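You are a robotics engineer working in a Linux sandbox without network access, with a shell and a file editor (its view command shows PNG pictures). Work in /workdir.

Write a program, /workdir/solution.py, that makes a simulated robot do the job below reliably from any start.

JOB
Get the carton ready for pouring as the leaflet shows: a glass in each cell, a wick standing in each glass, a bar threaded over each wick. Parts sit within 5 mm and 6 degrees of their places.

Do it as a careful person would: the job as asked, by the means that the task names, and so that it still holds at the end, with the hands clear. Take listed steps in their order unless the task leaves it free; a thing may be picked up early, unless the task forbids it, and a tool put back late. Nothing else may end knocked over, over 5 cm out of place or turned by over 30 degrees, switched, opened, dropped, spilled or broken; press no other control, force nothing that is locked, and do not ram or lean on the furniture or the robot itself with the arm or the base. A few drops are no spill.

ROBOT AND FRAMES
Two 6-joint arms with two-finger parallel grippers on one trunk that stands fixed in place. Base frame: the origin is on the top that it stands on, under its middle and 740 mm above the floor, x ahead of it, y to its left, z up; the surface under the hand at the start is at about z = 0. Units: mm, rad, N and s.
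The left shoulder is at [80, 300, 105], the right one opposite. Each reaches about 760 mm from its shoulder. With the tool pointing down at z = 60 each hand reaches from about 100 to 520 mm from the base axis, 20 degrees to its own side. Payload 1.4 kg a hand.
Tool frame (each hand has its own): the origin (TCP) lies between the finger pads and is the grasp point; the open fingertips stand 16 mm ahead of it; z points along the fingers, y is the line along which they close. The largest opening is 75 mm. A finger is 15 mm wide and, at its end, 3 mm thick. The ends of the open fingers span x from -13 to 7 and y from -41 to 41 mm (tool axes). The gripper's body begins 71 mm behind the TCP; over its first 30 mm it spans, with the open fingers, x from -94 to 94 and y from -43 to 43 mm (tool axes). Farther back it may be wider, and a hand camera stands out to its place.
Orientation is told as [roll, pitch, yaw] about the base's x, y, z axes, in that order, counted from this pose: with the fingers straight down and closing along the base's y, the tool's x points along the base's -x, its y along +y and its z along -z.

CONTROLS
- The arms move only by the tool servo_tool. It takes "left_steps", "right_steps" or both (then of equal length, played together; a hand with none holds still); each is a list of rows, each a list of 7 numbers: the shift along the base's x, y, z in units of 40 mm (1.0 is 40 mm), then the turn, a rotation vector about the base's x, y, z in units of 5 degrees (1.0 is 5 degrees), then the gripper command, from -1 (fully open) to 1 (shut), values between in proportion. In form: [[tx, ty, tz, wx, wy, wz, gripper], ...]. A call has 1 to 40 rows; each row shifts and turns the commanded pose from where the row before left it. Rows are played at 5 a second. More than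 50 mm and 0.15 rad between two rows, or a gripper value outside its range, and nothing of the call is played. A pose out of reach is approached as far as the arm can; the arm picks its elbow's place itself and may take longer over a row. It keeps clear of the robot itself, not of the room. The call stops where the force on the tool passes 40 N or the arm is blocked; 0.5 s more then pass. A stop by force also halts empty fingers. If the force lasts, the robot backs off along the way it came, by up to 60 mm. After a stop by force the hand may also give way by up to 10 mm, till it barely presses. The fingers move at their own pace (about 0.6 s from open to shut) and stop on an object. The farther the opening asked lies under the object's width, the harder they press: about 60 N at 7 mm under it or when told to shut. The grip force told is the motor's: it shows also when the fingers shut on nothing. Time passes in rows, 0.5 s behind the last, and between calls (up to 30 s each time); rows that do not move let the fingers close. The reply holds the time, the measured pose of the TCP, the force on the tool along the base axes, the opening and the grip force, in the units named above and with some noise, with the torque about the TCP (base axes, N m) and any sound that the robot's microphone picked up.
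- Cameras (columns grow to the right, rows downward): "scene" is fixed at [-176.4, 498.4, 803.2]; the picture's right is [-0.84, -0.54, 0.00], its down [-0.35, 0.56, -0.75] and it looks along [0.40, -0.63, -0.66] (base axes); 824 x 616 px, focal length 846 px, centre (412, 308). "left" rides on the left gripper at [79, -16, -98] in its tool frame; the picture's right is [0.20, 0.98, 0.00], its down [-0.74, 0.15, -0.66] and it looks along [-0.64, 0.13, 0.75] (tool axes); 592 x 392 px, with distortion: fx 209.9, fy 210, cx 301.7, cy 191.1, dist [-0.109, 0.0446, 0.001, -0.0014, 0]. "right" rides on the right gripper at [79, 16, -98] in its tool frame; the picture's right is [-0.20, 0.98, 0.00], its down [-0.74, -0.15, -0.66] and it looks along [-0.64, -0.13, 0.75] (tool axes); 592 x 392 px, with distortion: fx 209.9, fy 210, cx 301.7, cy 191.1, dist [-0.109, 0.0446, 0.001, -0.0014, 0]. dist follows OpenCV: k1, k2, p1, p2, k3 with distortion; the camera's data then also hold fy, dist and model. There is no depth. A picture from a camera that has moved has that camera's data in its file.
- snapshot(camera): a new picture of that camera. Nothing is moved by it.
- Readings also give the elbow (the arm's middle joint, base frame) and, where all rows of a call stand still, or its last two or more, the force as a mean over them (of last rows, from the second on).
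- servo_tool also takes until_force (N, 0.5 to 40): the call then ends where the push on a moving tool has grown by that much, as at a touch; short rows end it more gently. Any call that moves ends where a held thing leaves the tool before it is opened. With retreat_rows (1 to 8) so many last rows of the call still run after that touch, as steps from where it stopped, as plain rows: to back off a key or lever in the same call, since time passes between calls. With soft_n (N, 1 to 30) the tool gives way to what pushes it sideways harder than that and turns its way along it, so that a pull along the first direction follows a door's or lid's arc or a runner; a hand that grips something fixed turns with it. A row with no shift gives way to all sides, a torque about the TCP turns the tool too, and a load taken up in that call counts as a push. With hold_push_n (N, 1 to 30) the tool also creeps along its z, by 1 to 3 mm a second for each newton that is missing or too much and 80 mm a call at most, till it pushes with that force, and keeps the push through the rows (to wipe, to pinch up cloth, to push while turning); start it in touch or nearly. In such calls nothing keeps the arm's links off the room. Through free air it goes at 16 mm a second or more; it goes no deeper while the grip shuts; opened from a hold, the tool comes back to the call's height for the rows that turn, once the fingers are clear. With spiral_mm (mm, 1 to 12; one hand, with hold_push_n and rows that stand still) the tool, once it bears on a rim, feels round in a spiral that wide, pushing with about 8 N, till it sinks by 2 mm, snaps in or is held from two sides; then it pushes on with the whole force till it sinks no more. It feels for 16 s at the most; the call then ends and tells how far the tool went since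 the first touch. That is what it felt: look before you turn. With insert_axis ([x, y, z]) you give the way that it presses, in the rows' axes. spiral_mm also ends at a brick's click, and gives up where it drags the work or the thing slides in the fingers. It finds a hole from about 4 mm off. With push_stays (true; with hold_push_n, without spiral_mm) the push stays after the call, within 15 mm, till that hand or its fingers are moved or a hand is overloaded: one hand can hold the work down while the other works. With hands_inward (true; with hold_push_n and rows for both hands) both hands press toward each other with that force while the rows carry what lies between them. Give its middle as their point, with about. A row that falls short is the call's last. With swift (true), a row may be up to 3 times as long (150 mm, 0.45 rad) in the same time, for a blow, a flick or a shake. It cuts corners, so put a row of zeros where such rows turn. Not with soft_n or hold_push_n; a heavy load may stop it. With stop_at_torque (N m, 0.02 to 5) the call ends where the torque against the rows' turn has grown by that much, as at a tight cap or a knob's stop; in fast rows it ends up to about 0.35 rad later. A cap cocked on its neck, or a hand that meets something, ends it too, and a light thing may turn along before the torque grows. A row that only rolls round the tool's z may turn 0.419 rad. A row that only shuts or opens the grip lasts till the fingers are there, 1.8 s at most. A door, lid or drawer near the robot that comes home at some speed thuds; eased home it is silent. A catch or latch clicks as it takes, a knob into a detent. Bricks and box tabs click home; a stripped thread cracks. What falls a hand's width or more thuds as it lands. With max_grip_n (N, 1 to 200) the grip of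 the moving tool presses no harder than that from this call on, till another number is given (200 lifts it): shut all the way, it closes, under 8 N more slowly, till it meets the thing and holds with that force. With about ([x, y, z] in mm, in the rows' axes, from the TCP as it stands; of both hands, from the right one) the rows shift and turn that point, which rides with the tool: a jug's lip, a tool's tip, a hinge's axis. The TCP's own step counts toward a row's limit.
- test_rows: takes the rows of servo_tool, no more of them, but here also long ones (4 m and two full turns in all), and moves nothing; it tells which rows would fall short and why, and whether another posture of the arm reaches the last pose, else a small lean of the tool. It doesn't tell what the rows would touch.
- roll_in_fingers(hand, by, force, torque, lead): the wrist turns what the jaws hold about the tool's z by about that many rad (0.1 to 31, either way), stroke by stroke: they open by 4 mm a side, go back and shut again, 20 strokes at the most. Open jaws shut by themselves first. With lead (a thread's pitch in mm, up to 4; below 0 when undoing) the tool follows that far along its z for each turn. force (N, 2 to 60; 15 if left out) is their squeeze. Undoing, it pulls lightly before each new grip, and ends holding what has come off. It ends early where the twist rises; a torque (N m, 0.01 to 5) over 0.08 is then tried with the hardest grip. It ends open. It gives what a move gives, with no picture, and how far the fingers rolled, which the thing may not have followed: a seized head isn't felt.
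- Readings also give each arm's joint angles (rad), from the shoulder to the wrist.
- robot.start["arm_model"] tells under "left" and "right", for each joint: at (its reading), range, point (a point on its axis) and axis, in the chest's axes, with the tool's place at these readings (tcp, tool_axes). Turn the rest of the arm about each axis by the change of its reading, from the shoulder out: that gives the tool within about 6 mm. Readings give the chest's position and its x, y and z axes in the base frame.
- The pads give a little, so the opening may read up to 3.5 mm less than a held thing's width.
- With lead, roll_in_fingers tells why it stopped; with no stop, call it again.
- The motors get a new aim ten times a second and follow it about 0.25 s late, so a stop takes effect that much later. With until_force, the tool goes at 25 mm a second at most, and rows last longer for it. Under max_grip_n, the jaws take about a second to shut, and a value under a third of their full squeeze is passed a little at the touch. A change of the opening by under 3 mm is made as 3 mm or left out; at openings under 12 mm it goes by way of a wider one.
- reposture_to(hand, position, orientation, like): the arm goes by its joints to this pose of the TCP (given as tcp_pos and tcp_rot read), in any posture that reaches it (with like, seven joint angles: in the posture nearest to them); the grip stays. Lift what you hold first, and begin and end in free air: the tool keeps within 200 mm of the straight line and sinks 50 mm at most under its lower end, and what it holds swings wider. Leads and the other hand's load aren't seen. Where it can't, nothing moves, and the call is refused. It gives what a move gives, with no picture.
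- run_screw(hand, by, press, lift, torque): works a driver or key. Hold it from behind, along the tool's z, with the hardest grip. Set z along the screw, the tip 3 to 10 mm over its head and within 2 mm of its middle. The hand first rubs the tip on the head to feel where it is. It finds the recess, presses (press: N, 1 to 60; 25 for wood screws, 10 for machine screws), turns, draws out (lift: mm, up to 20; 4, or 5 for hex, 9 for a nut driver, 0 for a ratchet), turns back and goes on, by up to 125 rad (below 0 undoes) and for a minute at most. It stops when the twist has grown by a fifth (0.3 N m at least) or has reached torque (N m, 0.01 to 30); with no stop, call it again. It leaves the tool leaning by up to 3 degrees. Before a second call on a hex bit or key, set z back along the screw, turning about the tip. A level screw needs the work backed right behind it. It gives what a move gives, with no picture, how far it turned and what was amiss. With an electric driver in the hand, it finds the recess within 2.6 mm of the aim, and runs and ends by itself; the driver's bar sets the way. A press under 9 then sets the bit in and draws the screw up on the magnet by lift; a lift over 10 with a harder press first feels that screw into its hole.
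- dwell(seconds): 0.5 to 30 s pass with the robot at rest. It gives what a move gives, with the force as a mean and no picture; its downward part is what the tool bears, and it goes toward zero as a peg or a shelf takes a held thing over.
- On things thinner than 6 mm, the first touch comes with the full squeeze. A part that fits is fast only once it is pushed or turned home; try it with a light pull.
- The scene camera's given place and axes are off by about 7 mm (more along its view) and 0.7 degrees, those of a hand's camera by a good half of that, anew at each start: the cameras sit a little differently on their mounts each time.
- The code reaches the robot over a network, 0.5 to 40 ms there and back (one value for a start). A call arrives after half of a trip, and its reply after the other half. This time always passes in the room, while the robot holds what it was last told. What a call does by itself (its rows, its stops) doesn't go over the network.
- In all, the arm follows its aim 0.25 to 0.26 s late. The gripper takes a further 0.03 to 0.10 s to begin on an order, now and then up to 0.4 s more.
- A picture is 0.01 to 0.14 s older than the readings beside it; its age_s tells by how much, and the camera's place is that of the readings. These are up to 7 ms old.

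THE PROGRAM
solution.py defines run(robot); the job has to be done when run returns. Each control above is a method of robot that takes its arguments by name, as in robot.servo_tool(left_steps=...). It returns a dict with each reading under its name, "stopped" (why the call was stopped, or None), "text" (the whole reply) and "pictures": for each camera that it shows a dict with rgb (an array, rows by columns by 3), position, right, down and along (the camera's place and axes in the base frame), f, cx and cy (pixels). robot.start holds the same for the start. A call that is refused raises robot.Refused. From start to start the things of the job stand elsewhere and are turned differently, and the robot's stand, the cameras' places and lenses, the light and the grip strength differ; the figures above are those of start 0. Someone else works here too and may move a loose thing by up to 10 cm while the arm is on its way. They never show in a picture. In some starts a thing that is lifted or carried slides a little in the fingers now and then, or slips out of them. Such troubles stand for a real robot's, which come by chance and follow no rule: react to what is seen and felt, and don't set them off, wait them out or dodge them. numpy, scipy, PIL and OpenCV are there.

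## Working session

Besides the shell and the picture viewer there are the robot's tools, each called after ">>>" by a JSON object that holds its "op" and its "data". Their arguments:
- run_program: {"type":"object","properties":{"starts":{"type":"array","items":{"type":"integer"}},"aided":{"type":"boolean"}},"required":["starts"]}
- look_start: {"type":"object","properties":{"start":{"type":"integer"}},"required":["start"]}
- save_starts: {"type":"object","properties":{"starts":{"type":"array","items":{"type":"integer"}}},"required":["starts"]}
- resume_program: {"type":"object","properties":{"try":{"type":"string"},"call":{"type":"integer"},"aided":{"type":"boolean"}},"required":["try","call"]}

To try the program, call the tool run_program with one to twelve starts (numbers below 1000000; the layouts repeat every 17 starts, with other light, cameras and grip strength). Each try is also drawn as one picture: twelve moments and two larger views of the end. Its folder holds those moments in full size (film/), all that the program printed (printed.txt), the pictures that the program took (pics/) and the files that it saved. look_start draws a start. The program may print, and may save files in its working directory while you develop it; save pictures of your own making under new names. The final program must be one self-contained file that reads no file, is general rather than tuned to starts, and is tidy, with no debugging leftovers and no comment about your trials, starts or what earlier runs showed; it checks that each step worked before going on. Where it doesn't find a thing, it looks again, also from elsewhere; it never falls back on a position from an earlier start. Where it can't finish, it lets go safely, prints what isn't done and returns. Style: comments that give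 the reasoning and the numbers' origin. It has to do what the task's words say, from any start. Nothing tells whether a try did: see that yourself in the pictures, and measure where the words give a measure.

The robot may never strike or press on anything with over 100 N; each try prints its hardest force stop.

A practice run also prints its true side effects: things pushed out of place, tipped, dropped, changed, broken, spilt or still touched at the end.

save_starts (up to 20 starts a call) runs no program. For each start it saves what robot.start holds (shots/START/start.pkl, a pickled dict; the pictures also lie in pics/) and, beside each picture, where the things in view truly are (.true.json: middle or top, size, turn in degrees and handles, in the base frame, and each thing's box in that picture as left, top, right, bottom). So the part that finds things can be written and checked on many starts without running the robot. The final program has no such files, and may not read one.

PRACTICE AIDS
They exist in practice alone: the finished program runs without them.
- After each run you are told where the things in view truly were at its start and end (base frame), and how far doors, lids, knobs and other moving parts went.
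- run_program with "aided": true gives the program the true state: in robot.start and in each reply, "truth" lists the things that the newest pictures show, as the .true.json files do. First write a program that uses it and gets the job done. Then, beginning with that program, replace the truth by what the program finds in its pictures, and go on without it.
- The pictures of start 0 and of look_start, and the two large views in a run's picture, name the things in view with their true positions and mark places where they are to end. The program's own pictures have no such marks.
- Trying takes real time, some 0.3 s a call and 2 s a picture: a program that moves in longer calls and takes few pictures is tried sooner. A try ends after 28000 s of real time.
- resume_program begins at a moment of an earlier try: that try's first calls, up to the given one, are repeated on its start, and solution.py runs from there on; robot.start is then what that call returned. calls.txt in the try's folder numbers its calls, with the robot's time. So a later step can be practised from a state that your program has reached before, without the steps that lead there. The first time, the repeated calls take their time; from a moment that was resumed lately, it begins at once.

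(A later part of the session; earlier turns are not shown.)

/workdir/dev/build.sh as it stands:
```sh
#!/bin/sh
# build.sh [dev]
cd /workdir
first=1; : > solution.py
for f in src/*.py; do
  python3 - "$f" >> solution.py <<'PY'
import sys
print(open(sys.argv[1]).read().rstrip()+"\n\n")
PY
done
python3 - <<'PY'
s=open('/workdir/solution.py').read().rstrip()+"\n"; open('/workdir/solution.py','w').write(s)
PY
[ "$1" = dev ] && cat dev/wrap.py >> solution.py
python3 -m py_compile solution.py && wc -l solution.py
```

```bash
cd /workdir; sed -n 165,190p src/40_arm.py; cat src/50_parts.py
```

```text
            self.doubt = np.linalg.inv(normal)
            self.errors = self.errors + self.doubt @ pull

    def solve(self, frames, seed=None):
        """Joint readings that bring the tool to these frames, and how far (rad) they stay from the
        joints' ends; that is negative where a frame is out of reach."""
        if seed is None:
            # Elbow up, hand down, and the arm turned toward the frame.
            way = (inverse(self.base) @ frames)[..., :3, 3] - self.points[0]
            seed = np.zeros(frames.shape[:-2] + (6,)) + [0, 0.3, 1.6, 0.9, np.pi / 2, 0]
            seed[..., 0] = np.arctan2(way[..., 1], way[..., 0]) * np.sign(self.axes[0, 2])
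        joints = seed + np.zeros(frames.shape[:-2] + (6,))
        scale = np.array([1, 1, 1, 200, 200, 200])     # a rad weighs as much as 200 mm
        for _ in range(20):
            tool, points, axes = self.true_chain(joints)
            miss = step_between(tool, frames) * scale
            if np.abs(miss).max() < 0.02:
                break
            effects = self.effects(points, axes, tool[..., :3, 3]) * scale[:, None]
            back = np.swapaxes(effects, -1, -2)
            step = np.linalg.solve(back @ effects + 100 * np.eye(6), back @ miss[..., None])[..., 0]
            step /= np.maximum(np.abs(step).max(-1, keepdims=True) / 0.5, 1)
            joints = np.clip(joints + step, *self.limits)
        return joints, np.where(length(miss) < 0.5, self.room(joints), -1.0)

    def room(self, joints):
# ------------------------------------------------------------------------------------------------
# The loose parts.  A part's frame is at its middle, with z along a glass or wick and x along a bar.
# ------------------------------------------------------------------------------------------------

def evidence(views, channel, points):
    """The mean of a channel at these points over the views that show them; near views count more."""
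    total = weight = 0
    for view in views:
        pixels = view.project(points)
        counts = view.shows(pixels) * np.minimum(300 / length(points - view.eye), 1) ** 3
        total, weight = total + counts * view.sample(channel, pixels), weight + counts
    return total / (weight + 0.1)


def ground(points):
    """The height of the board or the table under these points."""
    return BOARD_TOP * (np.abs(points[..., :2]) < BOARD.size[:2]).all(-1)


def headings(count, span=2 * np.pi):
    return turn(np.outer(np.arange(count) * span / count, Z))


def grips_on(spins, heights, tilts, pinches):
    """Frames of the tool in a part's frame, and a cost of each.

    The fingers close across the part's z axis at these heights, with the given point of the tool
    on that axis.  They point down that axis but for the tilt (degrees, away from the camera).
    The first of the pinches is the best one.
    """
    options = grid(spins, heights, np.radians(tilts), range(len(pinches)))
    tools = (spun(options[:, 0], np.outer(options[:, 1], Z)) @ frame_of(turn(np.outer(-options[:, 2], Y)) @ TOOL_DOWN)
             @ frame_of(place=-np.array(pinches, float)[options[:, 3].astype(int)]))
    return tools, 2 * np.abs(options[:, 2] - 0.1) + 4 * options[:, 3]


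class Part:
    """What the kinds of parts have in common.  Each kind gives:

    SHAPE   its solids, as (z of the middle, sizes, cone)
    HULL    points on its outside
    MARKS   (channel, points, weight): how it looks, for a search; the first points are its core
    RESTS   (turns, height of the middle): how it can lie on a level surface
    STEP    the spacing of the search's grid
    TWINS   the turns after which it looks the same
    """

    def __init__(self, frame):
        self.frame = frame
        self.spread = self.resting(3, 0.1)          # how well that frame is known
        self.share = self.merit = 0
        self.corrections = 0                        # how often it was set right in its cell

    def __str__(self):
        return type(self).__name__.lower()

    @property
    def place(self):
        return self.frame[:3, 3]

    @property
    def upright(self):
        return tilt_of(self.frame) < 0.6

    @property
    def top(self):
        return carried(self.frame, self.HULL)[:, 2].max()

    @property
    def opening(self):
        return self.OPENING if self.cell is None else self.RELEASE

    def spins(self):
        """The turns about a round part's axis at which the fingers can close level."""
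        if self.upright:
            return np.arange(24) * np.pi / 12
        return np.arctan2(self.frame[2, 1], self.frame[2, 0]) + np.array([0, np.pi])

    @property
    def solids(self):
        return [Solid(self.frame @ frame_of(place=z * Z), *shape) for z, *shape in self.SHAPE]

    @classmethod
    def score(cls, views, frames):
        return sum(weight * evidence(views, channel, carried(frames, points)).mean(-1)
                   for channel, points, weight in cls.MARKS)

    @classmethod
    def levels(cls, spots):
        """The height at which a part rests over each of these spots."""
        return np.where((np.abs(spots[:, :2]) < CARTON.size[:2]).all(1), cls.SEAT, ground(spots))

    @classmethod
    def home(cls, cell):
        return np.array([0, cell, cls.SEAT + cls.RESTS[0][1]])

    @property
    def cell(self):
        """The cell (its y) that the part takes up, well placed or not; None if it is elsewhere."""
        cell = min(CELLS, key=lambda y: abs(y - self.place[1]))
        inside = (np.abs(self.place - self.home(cell)) < (self.REACH, 28, 22)).all()
        return cell if inside else None

    @property
    def askew(self):
        return length(turn_vector(self.frame[:3, :3] @ self.TWINS)).min()

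    @property
    def fault(self):
        """How far the part is from its place, in multiples of the 5 mm and 6 degrees allowed."""
        if self.cell is None:
            return np.inf
        return max(length(self.place - self.home(self.cell)) / 5, self.askew / np.radians(6))

    @classmethod
    def search(cls, views, low, high, solids, known, count):
        """Up to `count` parts of this kind, besides the known ones, that rest between two corners."""
        spots = grid(np.arange(low[0], high[0], cls.STEP), np.arange(low[1], high[1], cls.STEP), [0])
        frames = []
        for turns, height in cls.RESTS:
            middles = spots + np.outer(cls.levels(spots) + height, Z)
            core = evidence(views, cls.MARKS[0][0], middles)
            for solid in [solid for solid in solids if solid is not CARTON] + [s for part in known for s in part.solids]:
                core[solid.distance(middles) < 1] = 0
            frames.append(frame_of(turns, middles[np.argsort(-core)[:min(1000, (core > 0.4).sum())], None]))
        frames = np.concatenate([each.reshape(-1, 4, 4) for each in frames])
        if not len(frames):
            return []
        scores = np.concatenate([cls.score(views, some) for some in np.array_split(frames, len(frames) // 2000 + 1)])
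        found = []
        for _ in range(8 + 4 * count):
            if scores.max() < 0.25 or len(found) > count:
                break
            part = cls(frames[np.argmax(scores)])
            alike = frames[:, :3, 2] @ part.frame[:3, 2] > 0.8
            scores[alike & (length(frames[:, :3, 3] - part.place) < 3 * cls.STEP)] = 0
            part.polish(views, part.resting(cls.STEP, 0.15))
            if part.fit(views, part.resting(3, 0.1), solids, least=cls.SHARE) and not any(map(part.overlaps, known)):
                part.merit = part.share * cls.score(views, part.frame)
                rivals = [other for other in found if part.overlaps(other)]
                if all(part.merit > other.merit for other in rivals):
                    found = [other for other in found if other not in rivals] + [part]
                scores[length(frames[:, :3, 3] - part.place) < cls.APART] = 0
        return sorted((part for part in found if part.merit > 0.16), key=lambda part: -part.merit)[:count]

    def overlaps(self, other):
        own, others = (carried(part.frame, part.MARKS[0][1]) for part in (self, other))
        return type(other) is type(self) and (length(own[:, None] - others).min(1) < self.APART / 2 + 2).mean() > 0.3

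    def resting(self, shift, spin):
        """The covariance of this part's step if it only slides and turns on what bears it."""
        return spread_of((shift, shift, 0.15), (0.003, 0.003, spin)) + spread_of(0, (0, 0, self.ROLL), self.frame[:3, :3])

    def polish(self, views, spread):
        near = sorted(views, key=lambda view: length(view.eye - self.place) + 1e3 * ~view.shows(view.project(self.place)))
        self.frame = stepped(self.frame, climb(lambda steps: 150 * self.score(near[:5], stepped(self.frame, steps)),
                                               spread, count=200))

    def outline(self, views, solids, frame, reach):
        return [view.measure(edges.placed(frame), reach, solids) for view in views
                for edges in self.edges(carried(inverse(frame), view.eye[None])[0])]

    def fit(self, views, spread, solids, reaches=(4, 3, 2, 2), least=0.5):
        """Fits the part's outline to those of these views that show it well; tells if it is there."""
        views = [view for view in views if self.shown(view, solids) > 0.3]
        views = sorted(views, key=lambda view: length(view.eye - self.place))[:6]
        if not views:
            return False
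        fit = Fit(lambda frame, reach: self.outline(views, solids, frame, reach), self.frame, spread, reaches)
        self.share = fit.share
        if fit.share < least or fit.count < 12:
            return False
        self.frame, self.spread = fit.frame, fit.spread + self.resting(0.3, 0.01)
        return True

    def track(self, view, slack, solids, blur=0.3):
        """Updates the part from one view, and tells if it is there.

        Either it has stayed as it was, or it has moved by a step with the covariance `slack`; the
        likelier of the two is taken.  Even a perfect fit is off by `blur` mm, and along the line of
        sight, where only its size tells, by 0.7 % of the distance.
        """
        fit = Fit(lambda frame, reach: self.outline([view], solids, frame, reach), self.frame,
                  self.spread + slack, (7, 5, 3, 2, 2))
        self.share = fit.share
        if fit.share < 0.8 * self.SHARE or fit.count < 10:
            return False
        sight = np.concatenate([0.007 * (self.place - view.eye), [0, 0, 0]])
        scatter = fit.scatter + spread_of(blur, 0.006) + np.outer(sight, sight)
        miss = step_between(self.frame, fit.unbiased)
        stayed, moved = (miss @ np.linalg.solve(prior + scatter, miss) + np.linalg.slogdet(prior + scatter)[1]
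                         for prior in (self.spread, self.spread + slack))
        self.moved = moved + 4 < stayed
        prior = self.spread + slack * self.moved
        gain = prior @ np.linalg.inv(prior + scatter)
        self.frame, self.spread = stepped(self.frame, gain @ miss), prior - gain @ prior
        return True

    def shown(self, view, solids):
        """What share of the part this view has in plain sight, near enough to tell."""
        points = carried(self.frame, self.MARKS[0][1])
        seen = view.shows(view.project(points)) & (length(points - view.eye) < 480)
        for solid in solids:
            seen &= ~solid.hides(view.eye, points)
        return seen.mean()


def rim_points(angle):
    """The middle of the rim: eight petals, triangulated from some hundred pictures to 0.1 mm."""
    petal = np.abs(np.cos(4 * angle))
    radius = 22.66 + 2.91 * petal
    return np.stack([radius * np.cos(angle), radius * np.sin(angle), 27.5 + 2.8 * petal], -1)


class Glass(Part):
    SHAPE = [(0, (30, 19.7, 26), True, 3), (-27, (3, 19.7, 20.3), True)]
    HULL = np.concatenate([ring(19.7, -30, 8), ring(23, 0, 8), ring(26, 30, 12)])
    ANGLES = (np.arange(48) + 0.5) * np.pi / 24
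    RIM = Edges(rim_points(ANGLES), rim_points(ANGLES + 0.01) - rim_points(ANGLES - 0.01), Z, "blue", ridge=True)
    MARKS = [("glass", np.concatenate([ring(14, 24, 6), ring(10, 0, 3), ring(8, -20, 3)]), 0.5),
             ("rim", RIM.points[::2], 0.8)]
    # On its side a glass lies on its wall, which flares by 6 degrees.
    RESTS = [(headings(3, np.pi / 4), 30), (headings(24) @ turn(np.radians(84) * Y), 21.5)]
    STEP, APART, ROLL, SHARE = 5, 36, 0.3, 0.45
    GAPS, OPENING, RELEASE, FORCE = (40, 56), 75, 64, 25
    REACH = 24
    SWING = (0.08, 0.15, 0.15)
    FOOT, LIFT, SEAT = -30 * Z, 48, CELL_FLOOR
    TWINS = headings(8)

    def edges(self, eye):
        """The rim; and seen from the side, where the rim is faint, also the outline of the teal body."""
        if length(eye[:2]) < 0.8 * abs(eye[2]):
            return [self.RIM]
        # The teal fades out 3 mm inside the fluted wall, and at the top of the clear 7 mm floor.
        near, ends = unit(eye * [1, 1, 0]), ((-25.5, 16), (29, 22.3))
        side = np.cross(Z, near)
        parts = [Edges.line(*(z * Z + s * r * side for z, r in ends), -s * side, 6, 5, channel="teal", soft=2.5)
                 for s in (-1, 1)]
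        angles = np.linspace(-0.8, 0.8, 5)
        for z, r in ends:
            outward = np.sign(z * (z - eye[2])) * (np.outer(np.cos(angles), near) + np.outer(np.sin(angles), side))
            parts.append(Edges(z * Z + r * outward, np.cross(Z, outward), -np.sign(z) * Z))
        return [self.RIM, Edges.join(parts)]

    def grips(self):
        if self.upright:
            return grips_on(self.spins(), [21], [-15, -5, 5, 15, 25], [(-3, 0, 0)])
        return grips_on(self.spins(), [10, 19], [-55, -45, -35, -25, 20, 30, 40, 50, 60, 70], [(-3, 0, 0), (-3, 0, 4)])


class Wick(Part):
    SHAPE = [(-44, (2, 10, 10), True), (0, (46, 1.5, 1.5), True)]
    HULL = np.concatenate([ring(10, -46, 8), np.outer(np.linspace(-30, 46, 8), Z)])
    ROD = np.outer(np.linspace(-36, 43, 12), Z)
    MARKS = [("wick", ROD, 0.8), ("paper", ring(6, -45, 4), 0.2),
             ("wick", np.concatenate([ring(8, z, 4) for z in (-15, 10, 35)]), -0.4)]
    # On its side a wick rests on the edge of its tab and on its tip.
    RESTS = [(headings(1), 46), (headings(90) @ turn(np.radians(95.5) * Y), 5.7)]
    STEP, APART, ROLL, SHARE = 2.5, 12, 0, 0.62
    GAPS, OPENING, RELEASE, FORCE = (0.6, 4), 36, 26, 12
    REACH = 24
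    SWING = (0.01, 0.08, 0.01)
    FOOT, LIFT, SEAT = -46 * Z, 70, CELL_FLOOR + 7
    TWINS = headings(24)

    @property
    def askew(self):
        return tilt_of(self.frame)

    def edges(self, eye):
        side, tab = unit(np.cross(Z, eye) + 1e-9), ring(1, 0, 16)
        flanks = [Edges.line(s * side - 36 * Z, s * side + 46 * Z, -s * side, 3, channel="pale")
                  for s in (-1, 1)]
        tip = Edges(np.outer([-0.2, -0.1, 0.1, 0.2], side) + 46.4 * Z, side, -Z, "pale")
        return [Edges.join(flanks + [tip, Edges(9.75 * tab - 45.05 * Z, np.cross(Z, tab), -tab, "pale")])]

    def grips(self):
        if self.upright:
            return grips_on(self.spins(), [35], [-5, 5, 15, 25], [(-1, 0, 7)])
        return grips_on(self.spins(), [-20, -5, 10], [-55, -45, -35, 45, 55, 65], [(2, 0, 12), (0, 0, 13.5)])


class Bar(Part):
    SHAPE = [(0, (45, 12, 3), False)]
    HULL = grid(np.linspace(-45, 45, 7), [-12, 12], [-3, 3])
    MARKS = [("bar", grid([-38, -24, -10, 10, 24, 38], [-8, 8], [3]), 1),
             ("bar", np.concatenate([grid([-40, -15, 0, 15, 40], [-18, 18], [3]), grid([-51, 51], [-6, 6], [3])]), -0.8)]
    RESTS = [(headings(18, np.pi), 3)]
    STEP, APART, ROLL, SHARE = 4, 20, 0, 0.75
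    GAPS, OPENING, RELEASE, FORCE = (20, 27), 46, 31, 18
    REACH = 45
    SWING = (0.02, 0.1, 0.02)
    FOOT, LIFT, SEAT = -3 * Z, 55, CELL_FLOOR + 60
    TWINS = headings(2)
    CORNERS = [(45, -6.5), (45, 6.5), (39.5, 12), (-39.5, 12), (-45, 6.5), (-45, -6.5), (-39.5, -12), (39.5, -12)]
    TOP = Edges.loop(np.column_stack([CORNERS, [3] * 8]), 1, 2.5, trim=1.5, channel="colour")
    HOLE = Edges(ring(3.9, 3, 16), np.cross(Z, ring(1, 0, 16)), ring(1, 0, 16), "light")

    @classmethod
    def levels(cls, spots):
        between = (np.abs(spots[:, 0]) < 114) & (np.abs(spots[:, 1] + 295) < 30)
        return np.where(between, RAIL_TOP, super().levels(spots))

    def edges(self, eye):
        # Where the side faces the camera, the top's bright face ends at a 0.6 mm bevel.
        facing = ((self.TOP.points - eye) * self.TOP.high).sum(1) / abs(eye[2])
        inset = 0.6 * np.clip(0.3 + facing / 0.4, 0, 1) * (facing > -0.02)
        top = Edges(self.TOP.points + inset[:, None] * self.TOP.high, self.TOP.along, self.TOP.high, "colour")
        # The hole's far wall is as bright as the top.
        return [top, self.HOLE.only(self.HOLE.high @ unit(eye * [1, 1, 0]) > -0.1)]

    def grips(self):
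        return grips_on([0, np.pi], [0], [-5, 5, 15, 25], [(0, 0, 9), (0, 0, 13.5)])


KINDS = (Glass, Wick, Bar)


def find_leaflet(views):
    """The leaflet as a solid: a 420 x 297 mm sheet that leans back by 27 degrees, behind the carton."""
    lean = frame_of(turn(np.radians(27) * Y))
    inside, outside = (np.concatenate([grid([0], [-210 - out, 210 + out], np.linspace(15, 120, 8)),
                                       grid([0], np.linspace(-200, 200, 12), [2 - out])]) for out in (-5, 5))

    def score(frames):
        return sum(sign * evidence(views, "paper", carried(frames @ lean, points)).mean(-1)
                   for sign, points in ((1, inside), (-1, outside)))

    spots = grid(np.arange(150, 280, 4), np.arange(-120, 121, 4), [0])
    frame = frame_of(place=spots[np.argmax(score(frame_of(place=spots)))])
    frame = stepped(frame, climb(lambda steps: 200 * score(stepped(frame, steps)), spread_of((4, 4, 0.01), (1e-4, 1e-4, 0.04))))
    return Solid(frame @ lean @ frame_of(place=(60, 0, 110)), (63, 212, 190))
```

```bash
cd /workdir; cat src/60_room.py src/70_job.py
```

```text
# ------------------------------------------------------------------------------------------------
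# The room: what stands where, and how to move and look about in it
# ------------------------------------------------------------------------------------------------

TRAVEL_MARGIN = 15.0        # the tool strays up to 8 mm from a path at travelling pace
REACH_MARGIN = 0.04         # rad that each joint keeps from its ends, for the friction's lead
WORK_AREA = (-260, -450), (300, 560)


class Room:
    def __init__(self, robot):
        base = find_board(robot.start["pictures"]["scene"])[1]
        self.arms = [Arm(robot, side, base) for side in ("left", "right")]
        self.parts = []
        # Until the hands have looked: wherever the leaflet may stand, and a layer higher than the wicks.
        self.leaflet = Solid(frame_of(turn(np.radians(27) * Y), (235, 0, 60)), (63, 290, 230))
        self.unseen = [Solid.between((-600, -900, 0), (600, 900, 125))]

    def blinds(self, but=None):
        """What hides things from the cameras."""
        return [CARTON] + [solid for part in self.parts if part is not but for solid in part.solids]

    def obstacles(self, arm, but=(), alone=False):
        other, = (each for each in self.arms if each is not arm)
        mast = Solid(arm.linkage.base @ frame_of(place=350 * Z), (350, 58, 58), True)
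        parts = [solid for part in self.parts if part not in (*but, arm.held) for solid in part.solids]
        return ([TABLE, BOARD, CARTON, self.leaflet, mast, arm.column] + STOPS + RAILS + parts + self.unseen
                + ([other.column] if alone else other.solids))

    @staticmethod
    def clearance(arm, joints, gap, solids, load=None):
        """How far the arm stays from the solids at these readings; load: points in the tool's frame."""
        centres, radii = arm.body(joints, gap)
        if load is not None:
            centres = np.concatenate([centres, carried(arm.linkage.true_chain(joints)[0], load)], -2)
            radii = np.concatenate([radii, np.zeros(load.shape[-2])])
        return np.min([(solid.distance(centres) - radii).min(-1) for solid in solids], 0)

    def travel(self, arm, goal):
        """Takes the arm to these readings by the cheapest of some hundred ways that is clear.

        A way rises by the shoulder, crosses by a point in between, and comes down again.  With a
        load it is kept low and beside other things, in case the load should fall.
        """
        solids, ends = self.obstacles(arm), np.array([arm.joints, goal])
        load = carried(arm.hold, arm.held.HULL) if arm.held else None
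        tools, points, axes = arm.linkage.true_chain(ends)
        rise = arm.linkage.effects(points, axes, tools[:, :3, 3])[:, 2, 1]
        chance, count = np.random.default_rng(0), 400
        lifts = np.maximum(chance.uniform(60, 300, (count, 1)) - tools[:, 2, 3], 0) * (chance.random((count, 2)) < 0.8)
        upper = ends + (lifts / rise)[..., None] * np.eye(6)[1]
        stray = chance.normal(size=(count, 6)) * [0.2, 0.25, 0.3, 0.2, 0, 0] * chance.random((count, 1)) ** 2 * 2
        share = chance.uniform(0.2, 0.8, (count, 1))
        between = share * upper[:, 0] + (1 - share) * upper[:, 1] + stray
        knots = np.stack([0 * between + ends[0], upper[:, 0], between, upper[:, 1], 0 * between + ends[1]], 1)
        knots[0] = np.linspace(*ends, 5)
        knots[:, 1:-1] = np.clip(knots[:, 1:-1], *(arm.linkage.limits + [[REACH_MARGIN], [-REACH_MARGIN]]))

        def points_of(ways, each):
            shares = np.arange(1, each + 1)[:, None] / each
            dense = ways[..., :-1, None, :] + shares * np.diff(ways, axis=-2)[..., None, :]
            dense = np.concatenate([ways[..., :1, :], dense.reshape(ways.shape[:-2] + (-1, 6))], -2)
            frames = arm.linkage.true_chain(dense)[0]
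            steps = np.maximum(length(np.diff(frames[..., :3, 3], axis=-2)), 100 * length(np.diff(dense, axis=-2)))
            return dense, frames, steps

        _, frames, steps = points_of(knots, 4)
        price = np.ones(steps.shape)
        if arm.held:
            middles = (frames[:, 1:] @ arm.hold)[..., :3, 3]
            below = np.min([solid.distance(middles * [1, 1, 0] + 28 * Z) for solid in self.blinds(arm.held)], 0)
            price += middles[..., 2] / 100 + 3 * np.exp(-np.maximum(below, 0) / 25)
        at_ends = self.clearance(arm, ends, arm.gap, solids, load)
        ways = knots[np.argsort((price * steps).sum(1))]
        for (margin, slope, pace), way in itertools.product(((TRAVEL_MARGIN, 0.2, 28), (7, 0.03, 10)), ways):
            for each in (4, 24):
                dense, _, steps = points_of(way, each)
                gone = np.concatenate([[0], np.cumsum(steps)])
                # The ends may be tighter than the margin; the way has to get clear of them soon.
                needed = np.minimum(at_ends[0] + slope * gone, at_ends[1] + slope * (gone[-1] - gone)) - 1.5
                if (self.clearance(arm, dense, arm.gap, solids, load) < np.minimum(needed, margin)).any():
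                    break
            else:
                return arm.follow(way[1:], 0.7 * pace if arm.held else pace)
        raise Trouble(f"there is no clear way for the {arm.side} arm")

    def park(self, arm):
        """Draws the hand back and up, to its own side."""
        outward = 1 if arm.side == "left" else -1
        tool = (arm.linkage.base @ spun(0.35 * outward, arm.linkage.points[0] * [1, 1, 0])
                @ frame_of(turn(-0.6 * Y) @ TOOL_DOWN, (250, 0, 210)))
        joints = arm.linkage.solve(tool)[0]
        if np.abs(joints - arm.joints).max() > 0.1:
            self.travel(arm, joints)

    def make_room_for(self, arm):
        for other in self.arms:
            if other is not arm:
                self.park(other)

    def look(self, arm):
        view = arm.snapshot()
        if arm.held:
            arm.held.frame = arm.tool @ arm.hold
        view.located = arm.locate(view, self.blinds())
        return view

    def viewpoints(self, arm, points, count):
        """Readings from which the hand's camera sees these points best, and how well (0 to 1) it does."""
        options = grid(np.radians(np.arange(-80, 81, 10)), [190, 260, 330, 400], [165], np.radians(np.arange(-100, 101, 40)))
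        tools = (arm.linkage.base @ spun(options[:, 0], arm.linkage.points[0] * [1, 1, 0])
                 @ frame_of(turn(-0.3 * Y), options[:, [1, 0, 2]] * [1, 0, 1]) @ spun(options[:, 3]) @ frame_of(TOOL_DOWN))
        # Beyond the table's part that the job takes up, anything may stand.
        tools = tools[(np.abs(tools[:, 1, 3] - 60) < 480)]
        joints, room = arm.linkage.solve(tools)
        joints, tools = joints[room > REACH_MARGIN], tools[room > REACH_MARGIN]
        clear = self.clearance(arm, joints, WIDEST, self.obstacles(arm)) > TRAVEL_MARGIN
        joints, cameras = joints[clear], tools[clear] @ arm.linkage.mount
        local = carried(inverse(cameras), points)
        worth = arm.lens.shows(arm.lens.pixels(local), 15) * np.minimum(240 / length(local), 1) ** 2
        for solid in self.blinds() + [self.leaflet]:
            if solid.distance(points).min() > 0:
                worth *= [1 - 0.8 * solid.hides(camera[:3, 3], points) for camera in cameras]
        # A view counts only if enough of the board's edges are in it to locate it.
        edges = carried(inverse(cameras), BOLD_EDGES.points)
        worth *= np.minimum((arm.lens.shows(arm.lens.pixels(edges)) & (length(edges) < 450)).sum(1) / 120, 1)[:, None]
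        wanted, chosen = np.ones(len(points)), []
        while len(chosen) < count and worth.any():
            best = np.argmax(worth @ wanted)
            chosen.append(joints[best])
            wanted *= 1 - 0.75 * worth[best]
            # Views from near one place tell the same.
            worth *= np.minimum(length(cameras[:, :3, 3] - cameras[best, :3, 3]) / 110, 1)[:, None]
        return chosen, 1 - wanted.mean()

    def tour(self, arm, stops):
        """Looks from each of these readings, going to the nearest one next."""
        self.make_room_for(arm)
        arm.open_to(WIDEST)
        views = []
        while stops:
            self.travel(arm, stops.pop(np.argmin([length((stop - arm.joints) * [2, 1, 1, 1, 1, 0.6]) for stop in stops])))
            views.append(self.look(arm))
        return views

    def survey(self):
        """Each hand looks over its side of the table; that also calibrates the arms."""
        spots = grid(np.arange(-220, 261, 30), np.arange(-400, 501, 30), [30])
        spots = spots[self.leaflet.distance(spots) > 0]
        views = []
        for arm in self.arms:
            near = spots[(length(spots - arm.shoulder) < 500) & (length(spots - arm.shoulder) > 130)]
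            own = self.tour(arm, self.viewpoints(arm, near, 8)[0])
            arm.find_fingers(own)
            for view in own + own:
                view.located = arm.locate(view, [])
            views += [view for view in own if view.located]
        return views

    def look_over(self, points, count):
        """Views of these points, by the hand that can see them best."""
        arm, (stops, _) = max(((arm, self.viewpoints(arm, points, count)) for arm in self.arms if not arm.held),
                              key=lambda option: option[1][1])
        return self.tour(arm, stops)

    def take_stock(self, middle, radius):
        """Looks round a place, measures the parts in sight anew, and seeks those that are missing."""
        spots = middle * [1, 1, 0] + grid(*[np.linspace(-1, 1, 7) * each for each in radius], [45])
        views = self.look_over(spots[self.leaflet.distance(spots) > 0], 4)
        for part in list(self.parts):
            blinds = self.blinds(part)
            if sum(part.shown(view, blinds) > 0.3 and length(view.eye - part.place) < 320 for view in views) >= 2:
                part.spread = part.spread + part.resting(0.5, 0.02)
                if not part.fit(views, part.spread + part.resting(2, 0.1) + spread_of(0.3, 0.01), blinds):
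                    print("The", part, "at", part.place.round(), "is gone.")
                    self.parts.remove(part)
        self.seek(views, middle[:2] - 190, middle[:2] + 190)
        if len(self.parts) < 12:
            self.seek(views + self.survey(), *WORK_AREA)

    def seek(self, views, low, high):
        for kind in KINDS:
            missing = 4 - sum(isinstance(part, kind) for part in self.parts)
            if missing:
                found = kind.search(views, low, high, [CARTON, self.leaflet], self.parts, missing)
                print("Found", [(str(part), part.place.round(1).tolist(), round(float(tilt_of(part.frame)), 2), round(float(part.merit), 2)) for part in found])
                self.parts += found
# ------------------------------------------------------------------------------------------------
# The job
# ------------------------------------------------------------------------------------------------

class Job(Room):
    def __init__(self, robot):
        super().__init__(robot)
        self.busy = None        # the arm at work and its part, till that is seen where it was put

    # Planning

    def rate(self, arm, tools, lifts, pivots, gap, solids):
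        """The cost of working at each of these tool frames: infinite if the arm cannot, or not safely."""
        costs = np.full(len(tools), np.inf)
        low, room = arm.linkage.solve(tools)
        able = np.flatnonzero(room > REACH_MARGIN)
        if len(able):
            high, room_above = arm.linkage.solve(arm.raised(tools, lifts, pivots)[able], low[able])
            room = np.minimum(room[able], room_above)
            ground_room = self.clearance(arm, low[able], gap, solids[:2])
            clear = np.min([self.clearance(arm, joints, gap, solids[2:])
                            for joints in (low[able], (low[able] + high) / 2, high)], 0)
            costs[able] = np.where((room > REACH_MARGIN) & (clear > 1.5) & (ground_room > 0.3),
                                   4 * np.exp(-room / 0.12) + 12 * np.exp(-clear / 4) + np.abs(low[able, 4] - np.pi / 2), np.inf)
        return costs

    @staticmethod
    def hover_height(part, tools):
        """How far above these frames the fingertips are 15 mm clear of the part's top."""
        return part.top + 15 + FINGER_Z[-1] - tools[..., 2, 3]

    def in_the_way(self, arm, part, in_cell, alone=False):
        """The obstacles at work on a part.  Under a bar the fingertips dip into the glass, with 5 mm to spare."""
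        spared = [other for other in self.parts if in_cell and isinstance(part, Bar) and isinstance(other, Glass)]
        return self.obstacles(arm, [part] + [other for other in spared if other.cell is not None], alone)

    def cell_goals(self, part, cell):
        """The frames for a part in a cell: amid the cell's middle and what is already there."""
        below = [other for other in self.parts if other.cell == cell and KINDS.index(type(other)) < KINDS.index(type(part))]
        place = np.mean([part.home(cell)] + [other.place for other in below], 0)
        for wick in (other for other in below if isinstance(other, Wick)):
            # A bar's hole clears the wick by 2.8 mm; half of that is kept.
            aside = (place - wick.place) * [1, 1, 0]
            place = wick.place + unit(aside) * min(length(aside), 1.4)
        return frame_of(part.TWINS, [*place[:2], part.home(cell)[2]])

    def spare_goals(self, part):
        """Upright frames on free spots of the board, where the arm that is nearest the carton works well."""
        shoulder = min((arm.shoulder for arm in self.arms), key=length)
        spots = grid(np.arange(-120, 121, 20), np.arange(-340, 341, 20), [BOARD_TOP + part.RESTS[0][1]])
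        free = np.min([solid.distance(spots) for solid in self.blinds(part) + RAILS + [self.leaflet]], 0)
        reach = length(spots - shoulder)
        prices = 6 * np.exp(-free / 30) + np.abs(reach - 330) / 60 + length(spots - part.place) / 100
        prices[(free < 20 + length(part.HULL[:, :2]).max()) | (reach > 470)] = np.inf
        best = np.argsort(prices)[:10]
        turns = headings(12)
        return frame_of(turns, spots[best, None]).reshape(-1, 4, 4), np.repeat(prices[best], len(turns))

    def destinations(self, part):
        """Where the part may go, best first: frames, their prices, and the lift to come down from."""
        if part.fault < 2.5 and part.corrections and not self.unwanted(part):
            goals = self.cell_goals(part, part.cell)
            yield goals[[np.argmin(length(step_between(part.frame, goals)[:, 3:]))]], np.zeros(1), 0
        below = KINDS[:KINDS.index(type(part))]
        free = [cell for cell in CELLS
                if [type(other) for other in self.stack(cell) if other is not part] == list(below)]
        if free and self.next_kind(part) is type(part):
            goals = np.concatenate([self.cell_goals(part, cell) for cell in free])
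            yield goals, np.zeros(len(goals)), part.LIFT
        yield *self.spare_goals(part), 25

    def plan(self, part, goals, prices, lift):
        """The cheapest way to bring the part to one of the goals: cost, arm and grip."""
        grips, grip_costs = part.grips()
        tools, best = part.frame @ grips, (np.inf, None, None)
        for arm in self.arms:
            solids = self.in_the_way(arm, part, part.cell is not None, alone=True)
            costs = grip_costs + self.rate(arm, tools, self.hover_height(part, tools), tools[:, :3, 3], part.opening, solids)
            some = np.argsort(costs)[:min(max(2000 // len(goals), 8), np.isfinite(costs).sum())]
            if len(some):
                ends = (goals[:, None] @ grips[some]).reshape(-1, 4, 4)
                pivots = np.repeat(carried(goals, part.FOOT[None])[:, 0], len(some), 0)
                solids = self.in_the_way(arm, part, type(part)(goals[0]).cell is not None, alone=True)
                totals = (self.rate(arm, ends, lift, pivots, part.RELEASE, solids).reshape(len(goals), -1)
                          + costs[some] + prices[:, None]).min(0)
                best = min(best, (totals.min(), arm, grips[some[np.argmin(totals)]]), key=lambda plan: plan[0])
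        return best

    # Handling

    def see_held(self, arm):
        """Looks, and measures the held part in the fingers.

        The views are all alike, so each is weighed against the same earlier knowledge: how the
        part lay when it was gripped, or when it was last seen to have slid.
        """
        view, part = self.look(arm), arm.held
        if not part.GAPS[0] < arm.gap < part.GAPS[1]:
            raise Trouble(f"the {part} has left the fingers")
        both = np.kron(np.eye(2), view.tool[:3, :3])
        part.frame, part.spread = view.tool @ arm.anchor[0], both @ arm.anchor[1] @ both.T
        slide = spread_of((4, 0.5, 5), part.SWING, view.tool[:3, :3])
        if not part.track(view, slide, self.blinds(part), 0.15):
            part.polish([view], 6 * slide)
            part.spread = slide
            if not part.track(view, slide, self.blinds(part), 0.15):
                raise Trouble(f"the {part} is not seen in the fingers")
            part.moved = True
        arm.hold = inverse(view.tool) @ part.frame
        if part.moved:
            arm.anchor = arm.hold, both.T @ part.spread @ both
        part.spread = spread_of(0.6, 0.01) + part.spread

    def see_resting(self, arm, part, slack):
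        if not part.track(self.look(arm), slack, self.blinds(part)):
            raise Trouble(f"the {part} is not where it should be")

    def pick(self, arm, part, grip, lift):
        self.busy = arm, part
        self.make_room_for(arm)
        arm.open_to(part.opening)
        tool = part.frame @ grip
        hover = self.hover_height(part, tool)
        self.travel(arm, arm.linkage.solve(arm.raised(tool, hover, tool[:3, 3]))[0])
        # The fingertips stop 4 mm over the part till they are true, and then go down beside it.
        for above, limits in ((hover - 11, (1.5, 2.5, 0.05)), (0, (1.5, 1, 0.04))):
            self.see_resting(arm, part, part.resting(3, 0.1))
            tool = part.frame @ grip
            arm.settle(arm.raised(tool, above, tool[:3, 3]), limits)
        self.see_resting(arm, part, part.resting(3, 0.1))
        # Closing, the fingers bring the part to their middle.
        hold = inverse(arm.tool) @ part.frame
        hold[1, 3] = 0
        arm.open_to(0, max_grip_n=part.FORCE)
        if not part.GAPS[0] < arm.gap < part.GAPS[1]:
            raise Trouble(f"the fingers missed the {part}")
        arm.held, arm.hold, arm.anchor = part, hold, (hold, spread_of((0.6, 0.8, 0.5), (0.03, 0.015, 0.04)))
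        start = arm.tool @ hold
        if part.cell is None:
            arm.glide(arm.raised(arm.tool, 25, carried(start, part.FOOT[None])[0]))
        else:
            for height in np.arange(1, 5) * lift / 4:
                self.steer(arm, arm.raised(start, height + 2.5, carried(start, part.FOOT[None])[0]), (1.5, 3, 0.05), 1)
        self.see_held(arm)

    def steer(self, arm, target, limits, tries=3):
        """Brings the held part to a frame, till a picture shows its foot within the limits; tells if one did."""
        for attempt in range(tries + 1):
            self.see_held(arm)
            tool, foot = target @ inverse(arm.hold), carried(arm.hold, arm.held.FOOT[None])[0]
            close = arm.miss(tool, limits, foot)[1] < 1.3
            if close or attempt == tries:
                return close
            arm.settle(tool, limits, foot)

    def put(self, arm):
        part = arm.held
        for goals, prices, lift in self.destinations(part):
            tools, feet = goals @ inverse(arm.hold), carried(goals, part.FOOT[None])[:, 0]
            in_cell = type(part)(goals[0]).cell is not None
            costs = self.rate(arm, tools, lift, feet, part.RELEASE, self.in_the_way(arm, part, in_cell)) + prices
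            if np.isfinite(costs.min()):
                break
        else:
            raise Trouble(f"the {part} cannot be put down as it is held")
        best = np.argmin(costs)
        goal, foot = goals[best], feet[best]
        print(part, "to", goal[:3, 3].round(1), "cost", costs[best].round(1))
        if lift:
            self.travel(arm, arm.linkage.solve(arm.raised(tools[best], lift, foot))[0])
            if in_cell and isinstance(part, Bar):
                self.thread(arm, goal, foot)
            else:
                self.steer(arm, arm.raised(goal, lift - 8, foot), (2, 3, 0.05), 2)
        self.land(arm, goal, foot)
        arm.open_to(part.RELEASE)
        arm.held = None
        part.frame = frame_of(turn(heading_of(part.frame) * Z), [*part.place[:2], goal[2, 3]])
        part.spread = part.resting(1, 0.03)
        self.withdraw(arm)
        self.see_resting(arm, part, part.resting(2, 0.1) + spread_of(1, 0.05))
        self.busy = None

    def thread(self, arm, goal, foot):
        """Sets the hole of the held bar 5 mm over the wick's tip, and lowers it till the tip is through."""
        wick = self.stack(Bar(goal).cell)[1]
        tip = carried(wick.frame, -wick.FOOT[None])[0]
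        over = shifted(arm.raised(goal, tip[2] + 5 - foot[2], foot), (tip - foot) * [1, 1, 0])
        if not self.steer(arm, over, (0.5, 2, 0.04), 6) and not self.steer(arm, over, (1, 2.5, 0.06), 3):
            raise Trouble("the bar's hole does not come to rest over the wick")
        arm.lower(tip[2] - 10, carried(arm.hold, Bar.FOOT[None])[0])
        self.steer(arm, arm.raised(goal, tip[2] - 10 - foot[2], foot), (1.5, 4, 0.06), 1)
        arm.lower(foot[2] + 12, carried(arm.hold, Bar.FOOT[None])[0])

    def land(self, arm, goal, foot):
        """Sets the held part true 2.5 mm over its goal, where nothing drags on it, and then down."""
        part = arm.held
        # Going down, the shoulder's arc draws the foot in a little.
        way = foot - arm.shoulder
        over = shifted(arm.raised(goal, 2.5, foot), -2.5 * way[2] * way * [1, 1, 0] / (way[:2] @ way[:2]))
        for _ in range(3):
            self.steer(arm, over, (0.8, 1.2, 0.025))
            arm.lower(foot[2] - 0.3, carried(arm.hold, part.FOOT[None])[0])
            if self.steer(arm, goal, (1.2, 1.2, 0.035), 0):
                return

    def withdraw(self, arm):
        """Lifts the fingers 15 mm clear of whatever is between or beside them."""
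        tool = arm.tool
        tops = [part.top for part in self.parts if length((part.place - tool[:3, 3])[:2]) < 45]
        height = max(tops, default=0) + 15 + FINGER_Z[-1] - tool[2, 3]
        if height > 3:
            arm.glide(arm.raised(tool, height, tool[:3, 3]))

    # The order of work

    def stack(self, cell):
        """The parts in a cell, from the bottom up."""
        return sorted((part for part in self.parts if part.cell == cell), key=lambda part: (KINDS.index(type(part)), part.place[2]))

    def unwanted(self, part):
        """Whether a part in a cell has to come out: it is not the next in its stack, or lies on one that must."""
        stack = self.stack(part.cell)
        below = stack[:stack.index(part)]
        return ([type(other) for other in below] != list(KINDS[:KINDS.index(type(part))])
                or any(other.fault > 0.9 for other in below))

    def next_kind(self, held=None):
        """The first kind that is not yet in every cell."""
        return next((kind for kind in KINDS if not all(
            any(isinstance(part, kind) and part is not held and part.fault < 0.9 and not self.unwanted(part) for part in self.stack(cell))
            for cell in CELLS)), None)

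    def next_parts(self):
        """The parts of which one is to be moved next, nearest first."""
        for cell in CELLS:
            for part in self.stack(cell)[-1:]:
                if self.unwanted(part) or part.fault > (0.55 if part.corrections < 2 else 0.9):
                    part.corrections += 1
                    return [part]
        shoulder = min((arm.shoulder for arm in self.arms), key=length)
        loose = [part for part in self.parts if type(part) is self.next_kind() and part.cell is None]
        return sorted(loose, key=lambda part: length(part.place - shoulder))

    def take_next(self, parts):
        for part in parts:
            for goals, prices, lift in self.destinations(part):
                cost, arm, grip = self.plan(part, goals, prices, lift)
                if np.isfinite(cost):
                    print(part, part.place.round(1), arm.side, round(cost, 1), "fault", round(part.fault, 2))
                    return self.pick(arm, part, grip, lift and part.LIFT)
        raise Trouble(f"no arm can take the {parts[0]}")

    def recover(self):
        """Finds out how things stand after a step has failed."""
        arm, part = self.busy
        if arm.held:
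            arm.play_rows([arm.joints + arm.lead.mean(0)] * 3)
            if part.GAPS[0] < arm.gap < part.GAPS[1]:
                return self.see_held(arm)
            arm.held = None
            part.frame = arm.tool @ arm.hold
        arm.open_to(max(part.RELEASE, arm.gap))
        self.withdraw(arm)
        self.parts.remove(part)
        self.busy = None
        self.take_stock(part.place, (90, 90))

    def do(self):
        views = self.survey()
        self.leaflet, self.unseen = find_leaflet(views), []
        self.seek(views, *WORK_AREA)
        checked, troubles, shaken = Glass, 0, False
        while troubles < 8:
            try:
                if shaken and self.busy:
                    self.recover()
                elif self.busy:
                    self.put(self.busy[0])
                elif self.next_kind() is not checked:
                    self.take_stock(np.zeros(3), (15, 93))
                    print("Stock:", [(str(p), p.place.round(1).tolist()) for p in self.parts if p.cell is not None])
                    checked = self.next_kind()
                elif parts := self.next_parts():
                    self.take_next(parts)
                elif checked is None:
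                    break
                else:
                    troubles += 1
                    self.seek(self.survey(), *WORK_AREA)
                shaken = False
            except Trouble as trouble:
                print("Trouble:", trouble)
                troubles, shaken = troubles + 1, True
        for arm in self.arms:
            self.park(arm)


def run(robot):
    try:
        Job(robot).do()
    except Trouble as trouble:
        print("Not done:", trouble)
```

```bash
cd /workdir; dev/build.sh dev
```

```text
1835 solution.py
```

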